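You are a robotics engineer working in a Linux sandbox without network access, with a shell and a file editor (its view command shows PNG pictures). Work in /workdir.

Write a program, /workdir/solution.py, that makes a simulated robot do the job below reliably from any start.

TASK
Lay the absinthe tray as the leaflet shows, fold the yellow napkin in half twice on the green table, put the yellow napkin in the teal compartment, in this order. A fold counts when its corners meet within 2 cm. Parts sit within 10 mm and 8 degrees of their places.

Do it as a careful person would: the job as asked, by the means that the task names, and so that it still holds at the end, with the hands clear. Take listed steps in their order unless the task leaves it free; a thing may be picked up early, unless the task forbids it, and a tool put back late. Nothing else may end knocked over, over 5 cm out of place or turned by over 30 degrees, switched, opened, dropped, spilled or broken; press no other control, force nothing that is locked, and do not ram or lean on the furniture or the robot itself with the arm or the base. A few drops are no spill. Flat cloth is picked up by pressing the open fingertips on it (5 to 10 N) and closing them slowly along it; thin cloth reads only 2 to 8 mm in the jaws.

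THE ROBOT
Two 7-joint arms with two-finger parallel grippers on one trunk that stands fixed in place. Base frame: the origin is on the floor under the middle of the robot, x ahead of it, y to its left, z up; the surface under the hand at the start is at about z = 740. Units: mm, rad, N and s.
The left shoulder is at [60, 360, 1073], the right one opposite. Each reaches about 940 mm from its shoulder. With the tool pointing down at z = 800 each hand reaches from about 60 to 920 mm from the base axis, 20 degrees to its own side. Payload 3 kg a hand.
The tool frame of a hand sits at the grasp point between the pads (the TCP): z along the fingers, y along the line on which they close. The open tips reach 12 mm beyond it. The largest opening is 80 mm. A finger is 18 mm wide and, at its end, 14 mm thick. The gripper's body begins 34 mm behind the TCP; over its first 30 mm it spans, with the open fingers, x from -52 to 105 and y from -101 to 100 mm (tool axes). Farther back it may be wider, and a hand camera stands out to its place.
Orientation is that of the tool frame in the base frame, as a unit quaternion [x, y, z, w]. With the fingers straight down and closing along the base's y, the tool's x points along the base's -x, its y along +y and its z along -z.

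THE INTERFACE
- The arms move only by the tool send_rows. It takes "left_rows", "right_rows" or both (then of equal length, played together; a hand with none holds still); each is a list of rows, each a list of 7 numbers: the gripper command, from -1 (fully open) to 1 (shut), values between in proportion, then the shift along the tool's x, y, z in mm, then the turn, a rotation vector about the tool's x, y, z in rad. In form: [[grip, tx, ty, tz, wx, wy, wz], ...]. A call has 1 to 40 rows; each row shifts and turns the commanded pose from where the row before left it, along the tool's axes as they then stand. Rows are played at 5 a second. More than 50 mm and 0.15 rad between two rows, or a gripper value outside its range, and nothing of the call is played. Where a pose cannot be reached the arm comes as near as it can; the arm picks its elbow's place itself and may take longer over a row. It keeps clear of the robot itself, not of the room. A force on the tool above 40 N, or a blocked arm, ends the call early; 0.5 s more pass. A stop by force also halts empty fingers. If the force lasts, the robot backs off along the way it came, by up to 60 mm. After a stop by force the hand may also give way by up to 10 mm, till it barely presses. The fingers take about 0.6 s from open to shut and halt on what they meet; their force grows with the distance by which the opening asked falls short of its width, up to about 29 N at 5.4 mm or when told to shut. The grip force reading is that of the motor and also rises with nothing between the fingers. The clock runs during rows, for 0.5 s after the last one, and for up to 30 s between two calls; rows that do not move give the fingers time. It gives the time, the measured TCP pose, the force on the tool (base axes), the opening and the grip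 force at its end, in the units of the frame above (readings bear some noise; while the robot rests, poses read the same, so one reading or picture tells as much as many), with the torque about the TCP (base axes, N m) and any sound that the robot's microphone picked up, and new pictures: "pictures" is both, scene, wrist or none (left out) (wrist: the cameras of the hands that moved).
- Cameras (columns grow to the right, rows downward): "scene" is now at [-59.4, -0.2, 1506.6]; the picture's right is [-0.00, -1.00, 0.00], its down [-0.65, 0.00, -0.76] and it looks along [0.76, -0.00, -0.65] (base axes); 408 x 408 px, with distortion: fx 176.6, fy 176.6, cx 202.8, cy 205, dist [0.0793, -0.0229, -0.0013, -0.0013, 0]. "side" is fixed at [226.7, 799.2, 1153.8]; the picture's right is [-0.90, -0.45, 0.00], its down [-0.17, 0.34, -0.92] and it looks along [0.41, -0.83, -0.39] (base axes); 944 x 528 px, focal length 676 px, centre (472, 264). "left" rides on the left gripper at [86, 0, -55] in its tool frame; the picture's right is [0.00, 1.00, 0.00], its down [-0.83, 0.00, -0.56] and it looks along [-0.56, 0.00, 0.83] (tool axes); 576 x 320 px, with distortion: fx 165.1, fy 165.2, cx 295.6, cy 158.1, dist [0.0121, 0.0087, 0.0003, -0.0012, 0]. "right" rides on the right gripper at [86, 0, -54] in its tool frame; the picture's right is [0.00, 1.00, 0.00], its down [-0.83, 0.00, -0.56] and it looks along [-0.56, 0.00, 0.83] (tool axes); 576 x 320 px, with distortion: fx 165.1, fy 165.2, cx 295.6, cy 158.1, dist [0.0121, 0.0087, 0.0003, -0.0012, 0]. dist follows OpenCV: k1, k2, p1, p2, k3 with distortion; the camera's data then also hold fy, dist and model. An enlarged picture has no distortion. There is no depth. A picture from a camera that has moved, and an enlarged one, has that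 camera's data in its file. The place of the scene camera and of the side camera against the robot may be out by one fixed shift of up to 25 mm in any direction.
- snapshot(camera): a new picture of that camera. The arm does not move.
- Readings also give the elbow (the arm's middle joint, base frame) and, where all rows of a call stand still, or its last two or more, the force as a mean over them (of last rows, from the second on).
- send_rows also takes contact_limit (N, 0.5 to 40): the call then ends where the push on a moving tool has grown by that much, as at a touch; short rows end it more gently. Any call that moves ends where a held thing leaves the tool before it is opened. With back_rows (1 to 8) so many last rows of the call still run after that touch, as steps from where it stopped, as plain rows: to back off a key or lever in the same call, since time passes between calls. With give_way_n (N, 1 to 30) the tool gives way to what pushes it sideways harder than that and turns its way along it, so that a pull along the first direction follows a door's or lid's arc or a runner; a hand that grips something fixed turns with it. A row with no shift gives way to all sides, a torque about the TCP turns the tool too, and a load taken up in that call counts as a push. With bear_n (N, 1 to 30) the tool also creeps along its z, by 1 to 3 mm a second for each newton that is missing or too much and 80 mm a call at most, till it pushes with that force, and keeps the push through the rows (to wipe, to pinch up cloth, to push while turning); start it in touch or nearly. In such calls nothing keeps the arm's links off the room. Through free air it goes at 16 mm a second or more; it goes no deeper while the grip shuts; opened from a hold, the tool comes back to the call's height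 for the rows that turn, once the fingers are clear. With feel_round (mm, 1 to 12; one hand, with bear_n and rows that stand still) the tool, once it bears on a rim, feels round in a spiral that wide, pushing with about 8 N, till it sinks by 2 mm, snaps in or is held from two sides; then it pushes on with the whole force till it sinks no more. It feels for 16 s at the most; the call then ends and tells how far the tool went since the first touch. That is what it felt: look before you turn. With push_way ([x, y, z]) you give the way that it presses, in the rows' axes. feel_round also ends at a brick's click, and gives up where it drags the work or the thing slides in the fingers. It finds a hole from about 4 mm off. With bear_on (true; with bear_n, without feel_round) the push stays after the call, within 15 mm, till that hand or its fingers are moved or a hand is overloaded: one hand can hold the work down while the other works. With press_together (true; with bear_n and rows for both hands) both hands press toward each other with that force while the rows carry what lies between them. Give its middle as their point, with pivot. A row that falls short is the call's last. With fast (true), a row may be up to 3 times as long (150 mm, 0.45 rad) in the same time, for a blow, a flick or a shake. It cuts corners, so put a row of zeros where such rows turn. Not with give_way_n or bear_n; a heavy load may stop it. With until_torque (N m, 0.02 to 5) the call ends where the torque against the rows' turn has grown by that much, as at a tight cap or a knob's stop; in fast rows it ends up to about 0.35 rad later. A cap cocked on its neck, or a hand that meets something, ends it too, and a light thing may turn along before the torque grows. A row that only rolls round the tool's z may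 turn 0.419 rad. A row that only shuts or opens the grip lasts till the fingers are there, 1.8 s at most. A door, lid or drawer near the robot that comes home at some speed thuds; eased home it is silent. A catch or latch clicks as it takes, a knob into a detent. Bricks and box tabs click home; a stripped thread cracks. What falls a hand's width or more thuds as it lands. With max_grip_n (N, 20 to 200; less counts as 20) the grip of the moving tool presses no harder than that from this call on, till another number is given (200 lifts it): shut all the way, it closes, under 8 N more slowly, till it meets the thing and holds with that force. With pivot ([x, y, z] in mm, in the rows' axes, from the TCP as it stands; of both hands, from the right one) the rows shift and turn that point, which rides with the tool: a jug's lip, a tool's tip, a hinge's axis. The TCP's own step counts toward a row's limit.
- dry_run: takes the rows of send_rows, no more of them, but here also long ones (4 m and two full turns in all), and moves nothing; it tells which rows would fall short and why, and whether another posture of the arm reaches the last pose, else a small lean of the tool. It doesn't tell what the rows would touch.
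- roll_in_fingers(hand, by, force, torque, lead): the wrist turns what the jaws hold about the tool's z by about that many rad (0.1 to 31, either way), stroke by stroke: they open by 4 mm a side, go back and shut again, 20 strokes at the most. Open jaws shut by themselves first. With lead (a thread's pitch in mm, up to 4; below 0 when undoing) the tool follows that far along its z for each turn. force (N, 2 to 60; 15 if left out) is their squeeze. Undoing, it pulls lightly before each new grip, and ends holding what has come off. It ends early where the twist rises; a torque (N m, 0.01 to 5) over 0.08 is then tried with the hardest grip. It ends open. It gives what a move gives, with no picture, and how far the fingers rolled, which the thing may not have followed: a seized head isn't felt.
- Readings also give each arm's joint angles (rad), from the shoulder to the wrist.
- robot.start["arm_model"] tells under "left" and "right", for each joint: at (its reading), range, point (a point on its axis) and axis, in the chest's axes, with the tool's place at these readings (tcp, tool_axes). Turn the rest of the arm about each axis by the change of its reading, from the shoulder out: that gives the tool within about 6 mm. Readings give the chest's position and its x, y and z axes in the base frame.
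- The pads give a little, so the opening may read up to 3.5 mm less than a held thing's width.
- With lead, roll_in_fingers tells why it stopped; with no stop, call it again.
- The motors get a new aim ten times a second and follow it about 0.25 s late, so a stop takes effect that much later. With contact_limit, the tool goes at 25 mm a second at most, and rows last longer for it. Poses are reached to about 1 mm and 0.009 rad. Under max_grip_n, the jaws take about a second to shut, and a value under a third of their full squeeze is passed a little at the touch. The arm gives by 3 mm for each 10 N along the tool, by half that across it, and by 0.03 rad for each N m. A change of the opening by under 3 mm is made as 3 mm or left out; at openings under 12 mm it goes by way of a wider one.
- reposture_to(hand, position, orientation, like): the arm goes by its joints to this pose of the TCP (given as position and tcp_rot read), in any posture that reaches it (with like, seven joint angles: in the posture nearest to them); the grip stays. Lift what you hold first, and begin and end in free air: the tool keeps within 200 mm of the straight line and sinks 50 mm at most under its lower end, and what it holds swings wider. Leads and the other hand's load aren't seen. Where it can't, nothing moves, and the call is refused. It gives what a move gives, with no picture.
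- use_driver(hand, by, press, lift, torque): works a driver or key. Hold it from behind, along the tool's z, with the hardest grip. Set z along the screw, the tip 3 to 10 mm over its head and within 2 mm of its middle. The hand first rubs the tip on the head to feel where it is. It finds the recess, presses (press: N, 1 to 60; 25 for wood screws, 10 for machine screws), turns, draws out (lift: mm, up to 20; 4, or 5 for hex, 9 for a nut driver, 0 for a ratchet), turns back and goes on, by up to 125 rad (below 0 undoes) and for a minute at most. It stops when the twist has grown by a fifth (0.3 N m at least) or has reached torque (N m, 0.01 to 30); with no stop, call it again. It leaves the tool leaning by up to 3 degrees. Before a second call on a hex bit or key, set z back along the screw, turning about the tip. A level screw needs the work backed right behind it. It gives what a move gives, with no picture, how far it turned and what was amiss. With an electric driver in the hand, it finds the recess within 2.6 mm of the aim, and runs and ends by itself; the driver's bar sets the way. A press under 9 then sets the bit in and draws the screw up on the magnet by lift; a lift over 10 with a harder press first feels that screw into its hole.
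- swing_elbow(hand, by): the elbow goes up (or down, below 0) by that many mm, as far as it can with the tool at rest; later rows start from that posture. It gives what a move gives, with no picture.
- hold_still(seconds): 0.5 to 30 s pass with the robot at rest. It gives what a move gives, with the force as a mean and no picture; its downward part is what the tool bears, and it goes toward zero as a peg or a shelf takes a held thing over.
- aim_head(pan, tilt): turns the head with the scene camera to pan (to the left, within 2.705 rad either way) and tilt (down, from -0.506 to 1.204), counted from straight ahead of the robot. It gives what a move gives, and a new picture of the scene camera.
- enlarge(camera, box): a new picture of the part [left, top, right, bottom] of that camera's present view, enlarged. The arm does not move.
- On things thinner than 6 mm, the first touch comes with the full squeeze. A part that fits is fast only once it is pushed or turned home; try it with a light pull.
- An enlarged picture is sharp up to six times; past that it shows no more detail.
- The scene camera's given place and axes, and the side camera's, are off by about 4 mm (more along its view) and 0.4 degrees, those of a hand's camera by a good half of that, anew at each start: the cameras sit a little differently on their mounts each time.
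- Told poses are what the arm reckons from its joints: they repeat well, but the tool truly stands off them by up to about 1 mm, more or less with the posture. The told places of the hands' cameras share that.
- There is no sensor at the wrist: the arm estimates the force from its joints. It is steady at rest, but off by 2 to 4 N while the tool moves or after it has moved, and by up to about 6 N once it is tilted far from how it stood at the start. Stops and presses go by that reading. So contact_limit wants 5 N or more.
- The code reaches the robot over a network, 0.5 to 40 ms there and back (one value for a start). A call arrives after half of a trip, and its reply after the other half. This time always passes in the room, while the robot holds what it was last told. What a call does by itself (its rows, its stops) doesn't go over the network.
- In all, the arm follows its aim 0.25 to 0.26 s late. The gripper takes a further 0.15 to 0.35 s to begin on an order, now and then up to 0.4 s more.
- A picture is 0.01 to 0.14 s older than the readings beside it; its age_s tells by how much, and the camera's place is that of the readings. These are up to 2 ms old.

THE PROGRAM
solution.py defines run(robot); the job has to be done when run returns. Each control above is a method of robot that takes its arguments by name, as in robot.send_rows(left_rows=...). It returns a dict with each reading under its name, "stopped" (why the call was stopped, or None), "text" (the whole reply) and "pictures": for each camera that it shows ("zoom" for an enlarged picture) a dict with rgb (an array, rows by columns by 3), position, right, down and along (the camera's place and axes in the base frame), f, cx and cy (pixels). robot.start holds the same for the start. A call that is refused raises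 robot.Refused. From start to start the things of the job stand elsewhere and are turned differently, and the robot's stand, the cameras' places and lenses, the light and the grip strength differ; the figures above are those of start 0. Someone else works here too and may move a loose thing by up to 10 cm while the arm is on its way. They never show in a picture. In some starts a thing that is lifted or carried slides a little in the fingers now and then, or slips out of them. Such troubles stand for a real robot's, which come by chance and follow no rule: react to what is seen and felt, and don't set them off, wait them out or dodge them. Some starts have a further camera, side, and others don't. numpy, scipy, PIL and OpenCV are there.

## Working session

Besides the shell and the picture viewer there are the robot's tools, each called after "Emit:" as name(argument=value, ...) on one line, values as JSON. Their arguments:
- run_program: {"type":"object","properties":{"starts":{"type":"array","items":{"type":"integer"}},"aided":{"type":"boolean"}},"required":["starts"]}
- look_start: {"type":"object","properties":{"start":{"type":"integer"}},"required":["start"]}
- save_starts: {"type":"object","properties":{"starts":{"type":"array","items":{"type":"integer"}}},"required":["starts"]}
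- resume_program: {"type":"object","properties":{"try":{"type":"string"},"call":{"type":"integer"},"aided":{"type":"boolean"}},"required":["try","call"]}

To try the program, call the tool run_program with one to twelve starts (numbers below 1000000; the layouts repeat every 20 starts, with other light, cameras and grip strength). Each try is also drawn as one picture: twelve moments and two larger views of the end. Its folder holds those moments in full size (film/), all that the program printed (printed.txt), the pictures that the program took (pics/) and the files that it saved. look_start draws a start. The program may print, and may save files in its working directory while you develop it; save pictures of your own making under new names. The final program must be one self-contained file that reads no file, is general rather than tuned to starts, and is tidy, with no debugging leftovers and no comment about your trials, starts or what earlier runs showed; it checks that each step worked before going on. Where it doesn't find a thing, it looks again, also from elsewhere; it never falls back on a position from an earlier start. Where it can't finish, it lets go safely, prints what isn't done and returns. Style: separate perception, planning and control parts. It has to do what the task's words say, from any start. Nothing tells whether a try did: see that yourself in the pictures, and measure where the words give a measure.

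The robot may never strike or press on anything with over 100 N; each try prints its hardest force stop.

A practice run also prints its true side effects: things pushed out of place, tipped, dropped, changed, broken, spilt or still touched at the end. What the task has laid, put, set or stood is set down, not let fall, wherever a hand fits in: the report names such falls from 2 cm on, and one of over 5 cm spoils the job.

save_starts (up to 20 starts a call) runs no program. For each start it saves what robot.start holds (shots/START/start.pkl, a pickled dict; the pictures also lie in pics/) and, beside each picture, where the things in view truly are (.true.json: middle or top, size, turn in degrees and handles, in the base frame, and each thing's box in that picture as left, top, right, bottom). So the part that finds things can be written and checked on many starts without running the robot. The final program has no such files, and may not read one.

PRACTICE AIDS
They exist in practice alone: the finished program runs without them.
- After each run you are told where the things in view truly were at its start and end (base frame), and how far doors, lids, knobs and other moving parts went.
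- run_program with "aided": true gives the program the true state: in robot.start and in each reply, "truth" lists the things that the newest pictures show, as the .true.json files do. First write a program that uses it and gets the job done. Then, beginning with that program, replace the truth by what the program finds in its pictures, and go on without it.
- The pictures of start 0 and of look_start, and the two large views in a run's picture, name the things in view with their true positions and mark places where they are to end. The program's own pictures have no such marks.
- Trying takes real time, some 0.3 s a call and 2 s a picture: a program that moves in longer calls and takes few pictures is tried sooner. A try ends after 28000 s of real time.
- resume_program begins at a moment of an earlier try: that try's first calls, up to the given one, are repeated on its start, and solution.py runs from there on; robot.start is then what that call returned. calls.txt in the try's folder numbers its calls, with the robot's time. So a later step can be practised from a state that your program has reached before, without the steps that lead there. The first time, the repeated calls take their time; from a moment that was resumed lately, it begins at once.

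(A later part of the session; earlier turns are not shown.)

Emit:
run_program(starts=[820,821,826,827,829,831,835,839,822,832,838,828], aided=true)

```text
start 820: the program ran to its end; ended at 559 s after 263 calls; force stops 0; side effects: none; picture: runs/087_start820/film.png
truly, at the start (base frame, mm): walnut serving tray middle [602.0, -323.0, 751.0], turned -109.0 degrees; corked water carafe middle [806.0, 349.0, 794.0], turned 2.0 degrees; green-rimmed saucer middle [556.0, 222.0, 749.0], turned -172.0 degrees; absinthe glass middle [692.0, 263.0, 803.0], turned -173.0 degrees; slotted spoon middle [488.0, 363.0, 760.0], turned -179.0 degrees; sugar cube middle [726.0, 91.0, 748.0], turned 171.0 degrees; yellow napkin middle [566.0, 4.0, 740.0], its own corners [[403.0, 154.0, 741.0], [416.0, -148.0, 741.0], [720.0, -141.0, 741.0], [706.0, 162.0, 741.0]], 100% lying open; green table top [720.0, 0.0, 740.0], turned -90.0 degrees; teal compartment top [539.0, -302.0, 746.0], turned -109.0 degrees; spoon rest middle [507.0, 363.0, 749.0], turned -89.0 degrees; leaflet middle [916.0, 16.0, 873.0], turned -89.0 degrees
truly, at the end (base frame, mm): walnut serving tray middle [602.0, -323.0, 751.0], turned -109.0 degrees; corked water carafe middle [681.0, -414.0, 800.0], turned -102.0 degrees; green-rimmed saucer middle [713.0, -317.0, 755.0], turned 113.0 degrees; absinthe glass middle [713.0, -317.0, 814.0], turned 138.0 degrees; slotted spoon middle [720.0, -294.0, 880.0], turned 71.0 degrees; sugar cube middle [712.0, -316.0, 888.0], turned -108.0 degrees; yellow napkin middle [534.0, -300.0, 749.0], its own corners [[629.0, -262.0, 747.0], [624.0, -263.0, 749.0], [616.0, -257.0, 749.0], [619.0, -268.0, 747.0]], 27% lying open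; green table top [720.0, 0.0, 740.0], turned -90.0 degrees; teal compartment top [539.0, -302.0, 746.0], turned -109.0 degrees

start 821: the program ran to its end; ended at 603 s after 281 calls; force stops 0; side effects: none; picture: runs/087_start821/film.png
truly, at the start (base frame, mm): walnut serving tray middle [505.0, -369.0, 751.0], turned -168.0 degrees; corked water carafe middle [699.0, 450.0, 794.0], turned -124.0 degrees; green-rimmed saucer middle [469.0, 252.0, 749.0], turned -116.0 degrees; absinthe glass middle [608.0, 263.0, 803.0], turned -152.0 degrees; slotted spoon middle [464.0, 412.0, 760.0], turned 166.0 degrees; sugar cube middle [714.0, 240.0, 748.0], turned 143.0 degrees; yellow napkin middle [516.0, 4.0, 740.0], its own corners [[353.0, 154.0, 741.0], [366.0, -148.0, 741.0], [670.0, -141.0, 741.0], [656.0, 162.0, 741.0]], 100% lying open; green table top [670.0, 0.0, 740.0], turned -90.0 degrees; teal compartment top [491.0, -305.0, 746.0], turned -168.0 degrees; spoon rest middle [482.0, 408.0, 749.0], turned -104.0 degrees; leaflet middle [811.0, -128.0, 873.0], turned -93.0 degrees
truly, at the end (base frame, mm): walnut serving tray middle [505.0, -369.0, 751.0], turned -168.0 degrees; corked water carafe middle [466.0, -483.0, 800.0], turned 127.0 degrees; green-rimmed saucer middle [563.0, -462.0, 755.0], turned -102.0 degrees; absinthe glass middle [562.0, -462.0, 814.0], turned 176.0 degrees; slotted spoon middle [589.0, -457.0, 880.0], turned 12.0 degrees; sugar cube middle [566.0, -462.0, 888.0], turned 12.0 degrees; yellow napkin middle [490.0, -312.0, 749.0], its own corners [[434.0, -397.0, 748.0], [433.0, -389.0, 749.0], [439.0, -386.0, 750.0], [437.0, -389.0, 747.0]], 27% lying open; green table top [670.0,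 0.0, 740.0], turned -90.0 degrees; teal compartment top [491.0, -305.0, 746.0], turned -168.0 degrees

start 826: the program ran to its end; ended at 561 s after 259 calls; force stops 0; side effects: none; picture: runs/087_start826/film.png
truly, at the start (base frame, mm): walnut serving tray middle [735.0, -216.0, 751.0], turned 93.0 degrees; corked water carafe middle [834.0, 354.0, 794.0], turned -136.0 degrees; green-rimmed saucer middle [537.0, 326.0, 749.0], turned -85.0 degrees; absinthe glass middle [679.0, 325.0, 803.0], turned 152.0 degrees; slotted spoon middle [670.0, 492.0, 760.0], turned 158.0 degrees; sugar cube middle [779.0, 288.0, 748.0], turned -101.0 degrees; yellow napkin middle [688.0, 95.0, 740.0], its own corners [[523.0, 244.0, 741.0], [539.0, -58.0, 741.0], [843.0, -48.0, 741.0], [827.0, 254.0, 741.0]], 100% lying open; green table top [820.0, 100.0, 740.0], turned -90.0 degrees; teal compartment top [801.0, -212.0, 746.0], turned 93.0 degrees; spoon rest middle [687.0, 485.0, 749.0], turned -112.0 degrees
truly, at the end (base frame, mm): walnut serving tray middle [735.0, -216.0, 751.0], turned 93.0 degrees; corked water carafe middle [630.0, -159.0, 800.0], turned 177.0 degrees; green-rimmed saucer middle [636.0, -261.0, 755.0], turned -18.0 degrees; absinthe glass middle [634.0, -259.0, 814.0], turned 156.0 degrees; slotted spoon middle [637.0, -285.0, 880.0], turned -87.0 degrees; sugar cube middle [635.0, -260.0, 888.0], turned -176.0 degrees; yellow napkin middle [798.0, -213.0, 749.0], its own corners [[724.0, -143.0, 747.0], [729.0, -144.0, 749.0], [733.0, -148.0, 750.0], [731.0, -147.0, 747.0]], 27% lying open; green table top [820.0, 100.0, 740.0], turned -90.0 degrees; teal compartment top [801.0, -212.0, 746.0], turned 93.0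 degrees

start 827: the program ran to its end; ended at 609 s after 324 calls; force stops 0; side effects: none; picture: runs/087_start827/film.png
truly, at the start (base frame, mm): walnut serving tray middle [583.0, -261.0, 751.0], turned -38.0 degrees; corked water carafe middle [751.0, 308.0, 794.0], turned -127.0 degrees; green-rimmed saucer middle [449.0, 334.0, 749.0], turned 87.0 degrees; absinthe glass middle [599.0, 298.0, 803.0], turned 3.0 degrees; slotted spoon middle [633.0, 493.0, 760.0], turned 153.0 degrees; sugar cube middle [726.0, 194.0, 748.0], turned 96.0 degrees; yellow napkin middle [566.0, 104.0, 740.0], its own corners [[403.0, 254.0, 741.0], [416.0, -48.0, 741.0], [720.0, -41.0, 741.0], [706.0, 262.0, 741.0]], 100% lying open; green table top [720.0, 100.0, 740.0], turned -90.0 degrees; teal compartment top [543.0, -313.0, 746.0], turned -38.0 degrees; spoon rest middle [650.0, 484.0, 749.0], turned -117.0 degrees; leaflet middle [954.0, 15.0, 873.0], turned -91.0 degrees
truly, at the end (base frame, mm): walnut serving tray middle [583.0, -261.0, 751.0], turned -38.0 degrees; corked water carafe middle [694.0, -213.0, 800.0], turned -150.0 degrees; green-rimmed saucer middle [615.0, -153.0, 755.0], turned -12.0 degrees; absinthe glass middle [616.0, -152.0, 814.0], turned -35.0 degrees; slotted spoon middle [595.0, -136.0, 880.0], turned 142.0 degrees; sugar cube middle [616.0, -152.0, 888.0], turned 53.0 degrees; yellow napkin middle [481.0, 286.0, 751.0], its own corners [[526.0, 313.0, 761.0], [543.0, 311.0, 745.0], [552.0, 310.0, 746.0], [500.0, 309.0, 761.0]], 18% lying open; green table top [720.0, 100.0, 740.0], turned -90.0 degrees; teal compartment top [543.0, -313.0, 746.0], turned -38.0 degrees
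Looking again: the right hand fell short
Looking again: the napkin is not seen lying folded twice
Looking again: the napkin is not seen lying folded twice
Looking again: the napkin is not seen lying folded twice
Looking again: the napkin is not seen lying folded twice
Not done: putting it in the teal compartment, smoothing it there, the last check of the tray (given up after 6 tries)

start 829: the program ran to its end; ended at 567 s after 261 calls; force stops 0; side effects: none; picture: runs/087_start829/film.png
truly, at the start (base frame, mm): walnut serving tray middle [630.0, -337.0, 751.0], turned 90.0 degrees; corked water carafe middle [709.0, 185.0, 794.0], turned -177.0 degrees; green-rimmed saucer middle [546.0, 192.0, 749.0], turned -92.0 degrees; absinthe glass middle [867.0, 294.0, 803.0], turned 91.0 degrees; slotted spoon middle [633.0, 335.0, 760.0], turned -171.0 degrees; sugar cube middle [735.0, 13.0, 748.0], turned -12.0 degrees; yellow napkin middle [566.0, -46.0, 740.0], its own corners [[403.0, 104.0, 741.0], [416.0, -198.0, 741.0], [720.0, -191.0, 741.0], [706.0, 112.0, 741.0]], 100% lying open; green table top [720.0, -50.0, 740.0], turned -90.0 degrees; teal compartment top [696.0, -337.0, 746.0], turned 90.0 degrees; spoon rest middle [652.0, 338.0, 749.0], turned -81.0 degrees
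truly, at the end (base frame, mm): walnut serving tray middle [630.0, -337.0, 751.0], turned 90.0 degrees; corked water carafe middle [527.0, -276.0, 800.0], turned 138.0 degrees; green-rimmed saucer middle [527.0, -374.0, 755.0], turned -107.0 degrees; absinthe glass middle [527.0, -375.0, 814.0], turned 76.0 degrees; slotted spoon middle [528.0, -401.0, 880.0], turned -90.0 degrees; sugar cube middle [529.0, -376.0, 888.0], turned 0.0 degrees; yellow napkin middle [690.0, -342.0, 749.0], its own corners [[628.0, -263.0, 747.0], [630.0, -264.0, 748.0], [630.0, -270.0, 749.0], [636.0, -265.0, 747.0]], 27% lying open; green table top [720.0, -50.0, 740.0], turned -90.0 degrees; teal compartment top [696.0, -337.0, 746.0], turned 90.0 degrees

start 831: the program ran to its end; ended at 726 s after 361 calls; force stops 0; side effects: none; picture: runs/087_start831/film.png
truly, at the start (base frame, mm): walnut serving tray middle [773.0, -477.0, 751.0], turned -77.0 degrees; corked water carafe middle [876.0, 352.0, 794.0], turned -53.0 degrees; green-rimmed saucer middle [600.0, 179.0, 749.0], turned -96.0 degrees; absinthe glass middle [862.0, 211.0, 803.0], turned 103.0 degrees; slotted spoon middle [656.0, 335.0, 760.0], turned -159.0 degrees; sugar cube middle [871.0, -65.0, 748.0], turned -76.0 degrees; yellow napkin middle [666.0, -46.0, 740.0], its own corners [[503.0, 104.0, 741.0], [516.0, -198.0, 741.0], [820.0, -191.0, 741.0], [806.0, 112.0, 741.0]], 100% lying open; green table top [820.0, -50.0, 740.0], turned -90.0 degrees; teal compartment top [709.0, -491.0, 746.0], turned -77.0 degrees
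truly, at the end (base frame, mm): walnut serving tray middle [773.0, -477.0, 751.0], turned -77.0 degrees; corked water carafe middle [887.0, -514.0, 800.0], turned -160.0 degrees; green-rimmed saucer middle [867.0, -417.0, 755.0], turned -142.0 degrees; absinthe glass middle [866.0, -415.0, 814.0], turned -20.0 degrees; slotted spoon middle [860.0, -390.0, 880.0], turned 102.0 degrees; sugar cube middle [864.0, -414.0, 888.0], turned -168.0 degrees; yellow napkin middle [576.0, 208.0, 754.0], its own corners [[638.0, 225.0, 752.0], [646.0, 230.0, 742.0], [655.0, 227.0, 741.0], [587.0, 239.0, 787.0]], 17% lying open; green table top [820.0, -50.0, 740.0], turned -90.0 degrees; teal compartment top [709.0, -491.0, 746.0], turned -77.0 degrees
Looking again: the right hand fell short
Looking again: the napkin is not seen lying folded twice
Looking again: the napkin is not seen lying folded twice
Looking again: the napkin is not seen lying folded twice
Looking again: the napkin is not seen lying folded twice
Not done: putting it in the teal compartment, smoothing it there, the last check of the tray (given up after 6 tries)

start 835: the program ran to its end; ended at 599 s after 278 calls; force stops 0; side effects: none; picture: runs/087_start835/film.png
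truly, at the start (base frame, mm): walnut serving tray middle [714.0, -431.0, 751.0], turned -134.0 degrees; corked water carafe middle [783.0, 160.0, 794.0], turned -89.0 degrees; green-rimmed saucer middle [554.0, 225.0, 749.0], turned -180.0 degrees; absinthe glass middle [689.0, 157.0, 803.0], turned -100.0 degrees; slotted spoon middle [689.0, 346.0, 760.0], turned -164.0 degrees; sugar cube middle [807.0, 54.0, 749.0], turned -4.0 degrees; yellow napkin middle [666.0, -46.0, 740.0], its own corners [[503.0, 104.0, 741.0], [516.0, -198.0, 741.0], [820.0, -190.0, 741.0], [806.0, 112.0, 741.0]], 100% lying open; green table top [820.0, -50.0, 740.0], turned -90.0 degrees; teal compartment top [666.0, -385.0, 746.0], turned -134.0 degrees; leaflet middle [965.0, 36.0, 873.0], turned -93.0 degrees; spoon rest middle [707.0, 351.0, 749.0], turned -74.0 degrees
truly, at the end (base frame, mm): walnut serving tray middle [719.0, -436.0, 751.0], turned -134.0 degrees; corked water carafe middle [751.0, -551.0, 800.0], turned -47.0 degrees; green-rimmed saucer middle [814.0, -475.0, 755.0], turned 124.0 degrees; absinthe glass middle [815.0, -474.0, 814.0], turned -113.0 degrees; slotted spoon middle [834.0, -454.0, 880.0], turned 46.0 degrees; sugar cube middle [816.0, -474.0, 888.0], turned -44.0 degrees; yellow napkin middle [666.0, -380.0, 749.0], its own corners [[769.0, -388.0, 748.0], [762.0, -390.0, 749.0], [758.0, -386.0, 750.0], [759.0, -388.0, 747.0]], 28% lying open; green table top [820.0, -50.0, 740.0], turned -90.0 degrees; teal compartment top [672.0, -390.0, 746.0], turned -134.0 degrees

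start 839: the program ran to its end; ended at 541 s after 257 calls; force stops 0; side effects: none; picture: runs/087_start839/film.png
truly, at the start (base frame, mm): walnut serving tray middle [637.0, -381.0, 751.0], turned -22.0 degrees; corked water carafe middle [810.0, 212.0, 794.0], turned 175.0 degrees; green-rimmed saucer middle [526.0, 243.0, 749.0], turned -25.0 degrees; absinthe glass middle [634.0, 485.0, 803.0], turned 75.0 degrees; slotted spoon middle [543.0, 376.0, 760.0], turned 177.0 degrees; sugar cube middle [776.0, 412.0, 748.0], turned 60.0 degrees; yellow napkin middle [616.0, 4.0, 740.0], its own corners [[453.0, 154.0, 741.0], [466.0, -148.0, 741.0], [770.0, -141.0, 741.0], [756.0, 162.0, 741.0]], 100% lying open; green table top [770.0, 0.0, 740.0], turned -90.0 degrees; teal compartment top [612.0, -442.0, 746.0], turned -22.0 degrees; spoon rest middle [562.0, 375.0, 749.0], turned -93.0 degrees; leaflet middle [983.0, -56.0, 873.0], turned -81.0 degrees
truly, at the end (base frame, mm): walnut serving tray middle [637.0, -381.0, 751.0], turned -22.0 degrees; corked water carafe middle [731.0, -308.0, 800.0], turned 123.0 degrees; green-rimmed saucer middle [639.0, -267.0, 755.0], turned -107.0 degrees; absinthe glass middle [638.0, -268.0, 814.0], turned 53.0 degrees; slotted spoon middle [615.0, -259.0, 880.0], turned 157.0 degrees; sugar cube middle [638.0, -269.0, 888.0], turned 158.0 degrees; yellow napkin middle [604.0, -449.0, 749.0], its own corners [[579.0, -351.0, 747.0], [579.0, -354.0, 748.0], [578.0, -360.0, 750.0], [583.0, -361.0, 747.0]], 28% lying open; green table top [770.0, 0.0, 740.0], turned -90.0 degrees; teal compartment top [612.0, -442.0, 746.0], turned -22.0 degrees

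start 822: the program ran to its end; ended at 629 s after 311 calls; force stops 0; side effects: none; picture: runs/087_start822/film.png
truly, at the start (base frame, mm): walnut serving tray middle [623.0, -251.0, 751.0], turned 97.0 degrees; corked water carafe middle [813.0, 105.0, 794.0], turned 175.0 degrees; green-rimmed saucer middle [558.0, 295.0, 749.0], turned -115.0 degrees; absinthe glass middle [852.0, 414.0, 803.0], turned -180.0 degrees; slotted spoon middle [596.0, 458.0, 760.0], turned 175.0 degrees; sugar cube middle [695.0, 297.0, 748.0], turned 4.0 degrees; yellow napkin middle [616.0, 54.0, 740.0], its own corners [[453.0, 204.0, 741.0], [466.0, -98.0, 741.0], [770.0, -91.0, 741.0], [756.0, 212.0, 741.0]], 100% lying open; green table top [770.0, 50.0, 740.0], turned -90.0 degrees; teal compartment top [689.0, -243.0, 746.0], turned 97.0 degrees; spoon rest middle [615.0, 456.0, 749.0], turned -95.0 degrees
truly, at the end (base frame, mm): walnut serving tray middle [623.0, -251.0, 751.0], turned 97.0 degrees; corked water carafe middle [513.0, -205.0, 800.0], turned 108.0 degrees; green-rimmed saucer middle [525.0, -303.0, 755.0], turned -108.0 degrees; absinthe glass middle [526.0, -305.0, 814.0], turned 80.0 degrees; slotted spoon middle [529.0, -329.0, 880.0], turned -82.0 degrees; sugar cube middle [527.0, -305.0, 888.0], turned 8.0 degrees; yellow napkin middle [688.0, -245.0, 749.0], its own corners [[627.0, -328.0, 748.0], [631.0, -323.0, 749.0], [638.0, -323.0, 749.0], [632.0, -319.0, 747.0]], 27% lying open; green table top [770.0, 50.0, 740.0], turned -90.0 degrees; teal compartment top [689.0, -243.0, 746.0], turned 97.0 degrees
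Looking again: stopped in row 9 (right hand): the held thing left the tool; the commanded pose is now the measured one
Looking again: the glass is not where it was

start 832: the program ran to its end; ended at 523 s after 276 calls; force stops 0; side effects: none; picture: runs/087_start832/film.png
truly, at the start (base frame, mm): walnut serving tray middle [486.0, -429.0, 751.0], turned 130.0 degrees; corked water carafe middle [352.0, 402.0, 794.0], turned -109.0 degrees; green-rimmed saucer middle [345.0, 202.0, 749.0], turned -92.0 degrees; absinthe glass middle [468.0, 235.0, 803.0], turned 92.0 degrees; slotted spoon middle [536.0, 337.0, 760.0], turned 177.0 degrees; sugar cube middle [481.0, 42.0, 749.0], turned -70.0 degrees; yellow napkin middle [466.0, -46.0, 740.0], its own corners [[303.0, 104.0, 741.0], [316.0, -198.0, 741.0], [620.0, -191.0, 741.0], [606.0, 112.0, 741.0]], 100% lying open; green table top [620.0, -50.0, 740.0], turned -90.0 degrees; teal compartment top [536.0, -387.0, 746.0], turned 130.0 degrees; leaflet middle [779.0, 69.0, 873.0], turned -85.0 degrees; spoon rest middle [555.0, 336.0, 749.0], turned -93.0 degrees
truly, at the end (base frame, mm): walnut serving tray middle [486.0, -429.0, 751.0], turned 130.0 degrees; corked water carafe middle [365.0, -447.0, 800.0], turned -39.0 degrees; green-rimmed saucer middle [432.0, -529.0, 755.0], turned 47.0 degrees; absinthe glass middle [434.0, -526.0, 814.0], turned 12.0 degrees; slotted spoon middle [448.0, -545.0, 880.0], turned -50.0 degrees; sugar cube middle [431.0, -526.0, 888.0], turned -140.0 degrees; yellow napkin middle [379.0, 1.0, 744.0], its own corners [[511.0, 73.0, 741.0], [373.0, 58.0, 743.0], [364.0, 51.0, 759.0], [508.0, 61.0, 741.0]], 38% lying open; green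 table top [620.0, -50.0, 740.0], turned -90.0 degrees; teal compartment top [536.0, -387.0, 746.0], turned 130.0 degrees
Looking again: the right hand fell short
Looking again: the left hand fell short
Looking again: the napkin is not seen lying folded once
Looking again: the napkin is not seen lying folded once
Looking again: the napkin is not seen lying folded once
Not done: the second fold, smoothing the folded napkin, putting it in the teal compartment, smoothing it there, the last check of the tray (given up after 4 tries)

start 838: the program ran to its end; ended at 751 s after 382 calls; force stops 0; side effects: none; picture: runs/087_start838/film.png
truly, at the start (base frame, mm): walnut serving tray middle [585.0, -408.0, 751.0], turned -163.0 degrees; corked water carafe middle [656.0, 218.0, 794.0], turned 92.0 degrees; green-rimmed saucer middle [439.0, 247.0, 749.0], turned 176.0 degrees; absinthe glass middle [709.0, 381.0, 803.0], turned -34.0 degrees; slotted spoon middle [436.0, 395.0, 760.0], turned 161.0 degrees; sugar cube middle [531.0, 63.0, 749.0], turned 179.0 degrees; yellow napkin middle [516.0, 4.0, 740.0], its own corners [[353.0, 154.0, 741.0], [366.0, -148.0, 741.0], [670.0, -140.0, 741.0], [656.0, 162.0, 741.0]], 100% lying open; green table top [670.0, 0.0, 740.0], turned -90.0 degrees; teal compartment top [565.0, -345.0, 746.0], turned -163.0 degrees; leaflet middle [884.0, 79.0, 873.0], turned -87.0 degrees; spoon rest middle [454.0, 389.0, 749.0], turned -109.0 degrees
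truly, at the end (base frame, mm): walnut serving tray middle [585.0, -408.0, 751.0], turned -163.0 degrees; corked water carafe middle [557.0, -523.0, 800.0], turned 42.0 degrees; green-rimmed saucer middle [654.0, -497.0, 755.0], turned 166.0 degrees; absinthe glass middle [654.0, -494.0, 814.0], turned -103.0 degrees; slotted spoon middle [678.0, -486.0, 880.0], turned 18.0 degrees; sugar cube middle [653.0, -493.0, 888.0], turned 107.0 degrees; yellow napkin middle [560.0, -353.0, 749.0], its own corners [[515.0, -442.0, 747.0], [517.0, -438.0, 749.0], [522.0, -436.0, 750.0], [517.0, -432.0, 747.0]], 27% lying open; green table top [670.0, 0.0, 740.0], turned -90.0 degrees; teal compartment top [565.0, -345.0, 746.0], turned -163.0 degrees
Looking again: the saucer is not where it was
Looking again: stopped in row 6 (left hand): the held thing left the tool; the commanded pose is now the measured one
Looking again: stopped in row 6 (left hand): the held thing left the tool; the commanded pose is now the measured one
Looking again: stopped in row 6 (left hand): the held thing left the tool; the commanded pose is now the measured one

start 828: the program ran to its end; ended at 611 s after 283 calls; force stops 0; side effects: none; picture: runs/087_start828/film.png
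truly, at the start (base frame, mm): walnut serving tray middle [672.0, -429.0, 751.0], turned -85.0 degrees; corked water carafe middle [768.0, 220.0, 794.0], turned 40.0 degrees; green-rimmed saucer middle [542.0, 170.0, 749.0], turned -91.0 degrees; absinthe glass middle [613.0, 420.0, 803.0], turned -74.0 degrees; slotted spoon middle [651.0, 325.0, 760.0], turned 180.0 degrees; sugar cube middle [566.0, 251.0, 748.0], turned 2.0 degrees; yellow napkin middle [650.0, -15.0, 740.0], its own corners [[490.0, 137.0, 741.0], [499.0, -164.0, 741.0], [802.0, -160.0, 741.0], [790.0, 142.0, 741.0]], 100% lying open; green table top [820.0, -50.0, 740.0], turned -90.0 degrees; teal compartment top [606.0, -435.0, 746.0], turned -85.0 degrees; spoon rest middle [670.0, 325.0, 749.0], turned -90.0 degrees
truly, at the end (base frame, mm): walnut serving tray middle [672.0, -429.0, 751.0], turned -85.0 degrees; corked water carafe middle [780.0, -480.0, 800.0], turned -31.0 degrees; green-rimmed saucer middle [776.0, -384.0, 755.0], turned -147.0 degrees; absinthe glass middle [773.0, -382.0, 814.0], turned -145.0 degrees; slotted spoon middle [771.0, -353.0, 880.0], turned 94.0 degrees; sugar cube middle [772.0, -378.0, 888.0], turned -85.0 degrees; yellow napkin middle [603.0, -429.0, 749.0], its own corners [[674.0, -357.0, 747.0], [672.0, -359.0, 749.0], [666.0, -363.0, 750.0], [668.0, -366.0, 747.0]], 27% lying open; green table top [820.0, -50.0, 740.0], turned -90.0 degrees; teal compartment top [606.0, -435.0, 746.0], turned -85.0 degrees
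```

```bash
cd /workdir; for s in 827 831 832; do echo == $s; grep -A40 'LAID cube' runs/087_start$s/log.txt | grep -v '  rec\|  see' | cut -c1-420 | head -32; done
```

```text
== 827
LAID cube misfit 0.11 true [-1.6,2.4,0.,1.] t 221.10 #111
NAP edge err -0.21 #113
NAP press left 5 #117
NAP edge err -0.09 #123
NAP sides err [[2.3,-2.],[1.,1.8],[-2.,0.9],[1.,-2.2]] #130
LANE F 369.91 [495.9,60.] later 1.7 cpu 1.0 #130
  STOP right None [-0.9,-0.9,-4.2] [565.1,66.5,779.8,1.6,0.,0.] [0.6,0.8,0.1,1.7,-0.2,0.6,-0.8] [] #135
NAP pinch 2.20 2.20 #135
NAP strip 0.50 y 116 [[1,0],[-7,-7],[-306,-9],[-302,-6]] hang 27 #149
NAP clamp True 2.60 2.20 lean 27 F [0.5,-1.,11.7] #159
  STOP left None [-1.3,1.5,-6.5] [359.2,177.1,768.6,-1.6,-0.,-0.5] [0.1,0.3,0.4,2.7,-2.3,0.4,1.1] [] #160
  STOP right None [-0.2,-1.4,-5.3] [360.4,54.7,769.7,1.6,-0.,0.5] [1.,0.5,-0.1,2.3,-1.4,0.4,0.7] [] #160
NAP B [-14.,-0.7] -3.0 [[1,1],[-2,-10]] #164
  STOP left None [-0.5,-0.4,-4.7] [613.2,183.,821.1,-1.6,-0.,0.2] [-0.3,0.7,0.6,1.9,-0.5,0.9,-1.] [] #167
  REFUSED reposture right [610.1,58.8,941.1,1.5,-0.,-0.2] #169
NAP folded S 11.7 [[-4,2],[8,-1],[-2,-3],[-2,2]] way -138 B [[13,-1],[9,-12],[8,-3],[13,-3]] #175
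NAP pat left [632.6,175.8,760.,-1.3,0.,0.] tip err [1.,2.5] #175
NAP folded S 11.7 [[-4,2],[8,-1],[-2,-3],[-2,2]] way -138 B [[13,-1],[9,-12],[8,-3],[13,-3]] #181
NAP folded S 11.2 [[-4,2],[7,-1],[-2,-3],[-1,2]] way -3 B  #190
NAP push hand [748.4,210.8] true x-F 154 heading -4 seen [521.6,239.] expected [526.6,224.3] #194
NAP push hand [673.5,213.7] true x-F 124 heading -8 seen [491.1,251.7] expected [486.6,225.5] #196
NAP push hand [634.5,222.5] true x-F 86 heading -10 seen [452.4,265.7] expected [456.9,244.9] #198
NAP push hand [595.7,233.1] true x-F 49 heading -13 seen [415.,283.2] expected [419.,262.2] #200
NAP push hand [559.2,248.2] true x-F 13 heading -13 seen [378.8,298.8] expected [382.8,283.] #202
NAP push hand [521.8,263.] true x-F -24 heading -14 seen [339.3,316.] expected [346.8,299.3] #204
NAP push hand [513.3,267.4] true x-F -33 heading -14 seen [331.7,319.1] expected [335.7,305.1] #206
  STOP right None [1.9,0.9,4.] [396.8,305.2,894.,1.6,0.,0.] [0.7,0.9,0.6,1.3,-0.5,1.1,-0.2] [] #211
NAP folded S 12.2 [[-4,3],[7,-2],[-2,-3],[-1,1]] way -12 B  #214
NAP over S 12.2 [[-4,3],[7,-2],[-2,-3],[-1,1]] hang 32 y 307 #215
NAP clamp True 3.00 lean 27 F [1.3,-1.3,7.8] #219
NAP diagonal -13.7 off -0.5 #219
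  STOP right None [-10.7,-1.,-21.1] [499.6,306.,988.6,1.6,-0.,0.] [1.,1.1,0.,0.5,-0.1,1.5,-0.6] ['right hand out of reach, approached as far as the arm can: row 21 (row 21: the arm is stretched; short by 7.0 mm and 0.0 rad)'] #220
== 831
LAID cube misfit 0.08 true [-1.4,-1.,0.,-1.] t 351.30 #163
NAP edge err -0.03 #168
NAP sides err [[0.6,-0.4],[0.5,2.7],[-3.3,1.5],[-0.9,-1.9]] #174
LANE F 469.97 [596.,-20.] later 1.7 cpu 0.9 #174
  STOP left None [-1.7,0.6,-4.] [653.9,86.8,779.7,-1.6,0.,0.] [0.2,0.8,0.2,1.8,-0.3,0.6,-1.] [] #179
  STOP right None [-0.8,0.,-4.3] [666.6,-172.7,778.5,1.6,-0.,0.] [0.1,0.7,0.2,1.9,-0.2,0.6,-1.2] [] #179
NAP pinch 2.20 2.20 #179
NAP strip 0.49 y 35 [[0,3],[-7,-5],[-307,-9],[-302,-6]] hang 29 #193
NAP clamp True 2.20 2.20 lean 27 F [3.,-0.6,5.6] #203
  STOP left None [-1.6,1.8,-5.] [459.5,96.6,769.6,-1.6,-0.,-0.5] [1.,0.5,-0.5,2.3,-2.,0.,1.1] [] #204
NAP B [-7.4,9.3] 0.3 [[1,0],[-2,-9]] #208
  REFUSED reposture right [661.3,-15.4,941.2,1.6,-0.,-0.2] #213
NAP folded S 10.3 [[-4,1],[5,-4],[0,0],[0,3]] way -134 B [[10,-1],[5,-10],[9,-5],[12,-5]] #219
NAP pat left [675.9,102.7,760.,-1.3,0.,0.] tip err [1.1,2.1] #219
NAP folded S 10.3 [[-4,1],[5,-4],[0,0],[0,3]] way -135 B [[10,-1],[5,-10],[9,-5],[12,-5]] #225
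NAP folded S 10.2 [[-4,1],[5,-4],[-1,0],[0,3]] way -5 B  #234
NAP push hand [790.5,130.3] true x-F 99 heading -6 seen [553.4,146.9] expected [571.4,149.7] #238
NAP push hand [715.5,137.5] true x-F 68 heading -11 seen [522.1,162.] expected [531.6,153.8] #240
NAP push hand [677.8,147.8] true x-F 31 heading -13 seen [484.5,178.8] expected [501.5,175.3] #242
NAP push hand [639.8,161.6] true x-F -6 heading -14 seen [448.,197.] expected [465.,195.5] #244
NAP push hand [610.3,174.4] true x-F -29 heading -19 seen [424.6,220.6] expected [437.6,212.4] #246
NAP push hand [605.5,178.4] true x-F -33 heading -21 seen [420.4,228.1] expected [435.9,227.1] #248
NAP push hand [600.6,179.8] true x-F -37 heading -22 seen [415.9,233.2] expected [435.4,232.5] #250
NAP folded S 11.0 [[-5,1],[5,-4],[-1,0],[0,3]] way -17 B  #257
NAP over S 11.0 [[-5,1],[5,-4],[-1,0],[0,3]] hang 36 y 234 #258
NAP clamp True 6.80 lean 27 F [2.,-1.3,1.6] #262
NAP diagonal -22.6 off 3.5 #262
  STOP right None [-12.9,-1.5,-15.8] [596.5,232.,991.4,1.6,-0.,0.] [0.8,1.1,0.2,0.5,-0.2,1.5,-0.7] ['right hand out of reach, approached as far as the arm can: row 21 (row 21: the arm is stretched; short by 8.0 mm and 0.0 rad)'] #263
PRINT Looking again: the right hand fell short #263
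PRINT Looking again: the napkin is not seen lying folded twice #287
== 832
LAID cube misfit 0.17 true [0.5,0.7,0.,0.] t 275.00 #137
NAP edge err -0.61 #143
NAP sides err [[1.8,-0.1],[0.3,0.1],[-3.7,1.7],[0.8,-0.4]] #150
LANE F 269.39 [395.4,-60.] later 3.1 cpu 0.8 #150
NAP pinch 2.20 2.20 #155
NAP strip 0.50 y -4 [[1,-1],[-6,-10],[-305,-8],[-302,-5]] hang 28 #167
NAP clamp True 2.20 2.20 lean 22 F [3.3,1.5,6.5] #178
  STOP left None [-85.,-2.1,13.7] [343.2,60.4,840.6,-1.6,-0.,-0.] [0.3,0.1,0.5,2.7,-0.2,0.4,-0.6] ['right hand out of reach, approached as far as the arm can: row 8 (row 8: joint 5, 6, 7 at its end (1 is at the shoulder); short by 15.0 mm and 0.017 r'] #181
  STOP right None [-98.3,-2.1,9.6] [331.2,-65.4,836.5,1.6,0.,0.] [1.1,0.5,-0.4,2.1,-2.8,-0.6,2.1] ['right hand out of reach, approached as far as the arm can: row 8 (row 8: joint 5, 6, 7 at its end (1 is at the shoulder); short by 15.0 mm and 0.017 r'] #181
PRINT Looking again: the left hand fell short #181
  STOP right None [-0.2,0.5,-110.1] [329.6,-67.4,829.9,1.6,0.,0.] [1.2,0.5,-0.5,2.2,-2.7,-0.6,1.9] ['right hand out of reach, approached as far as the arm can: row 4 (row 4: the arm would meet the other arm; short by 11.0 mm and 0.0 rad)'] #186
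  STOP right None [9.2,585.7,-233.9] [349.2,-94.3,846.1,1.5,0.,0.] [1.1,0.4,-0.5,2.2,-2.8,-0.6,2.1] ['right hand out of reach, approached as far as the arm can: row 3 (row 3: joint 6, 7 at its end (1 is at the shoulder); short by 20.0 mm and 0.052 rad)'] #191
  STOP right None [-0.1,-0.7,-247.4] [349.1,-95.,852.6,1.5,0.,0.] [1.1,0.4,-0.5,2.2,-2.8,-0.6,2.1] ['right hand out of reach, approached as far as the arm can: row 1 (row 1: joint 6, 7 at its end (1 is at the shoulder); short by 9.0 mm and 0.017 rad)'] #192
PRINT Looking again: the napkin is not seen lying folded once #211
PRINT Looking again: the napkin is not seen lying folded once #233
PRINT Looking again: the napkin is not seen lying folded once #254
PRINT Not done: the second fold, smoothing the folded napkin, putting it in the teal compartment, smoothing it there, the last check of the tray (given up after 4 tries) #269
```

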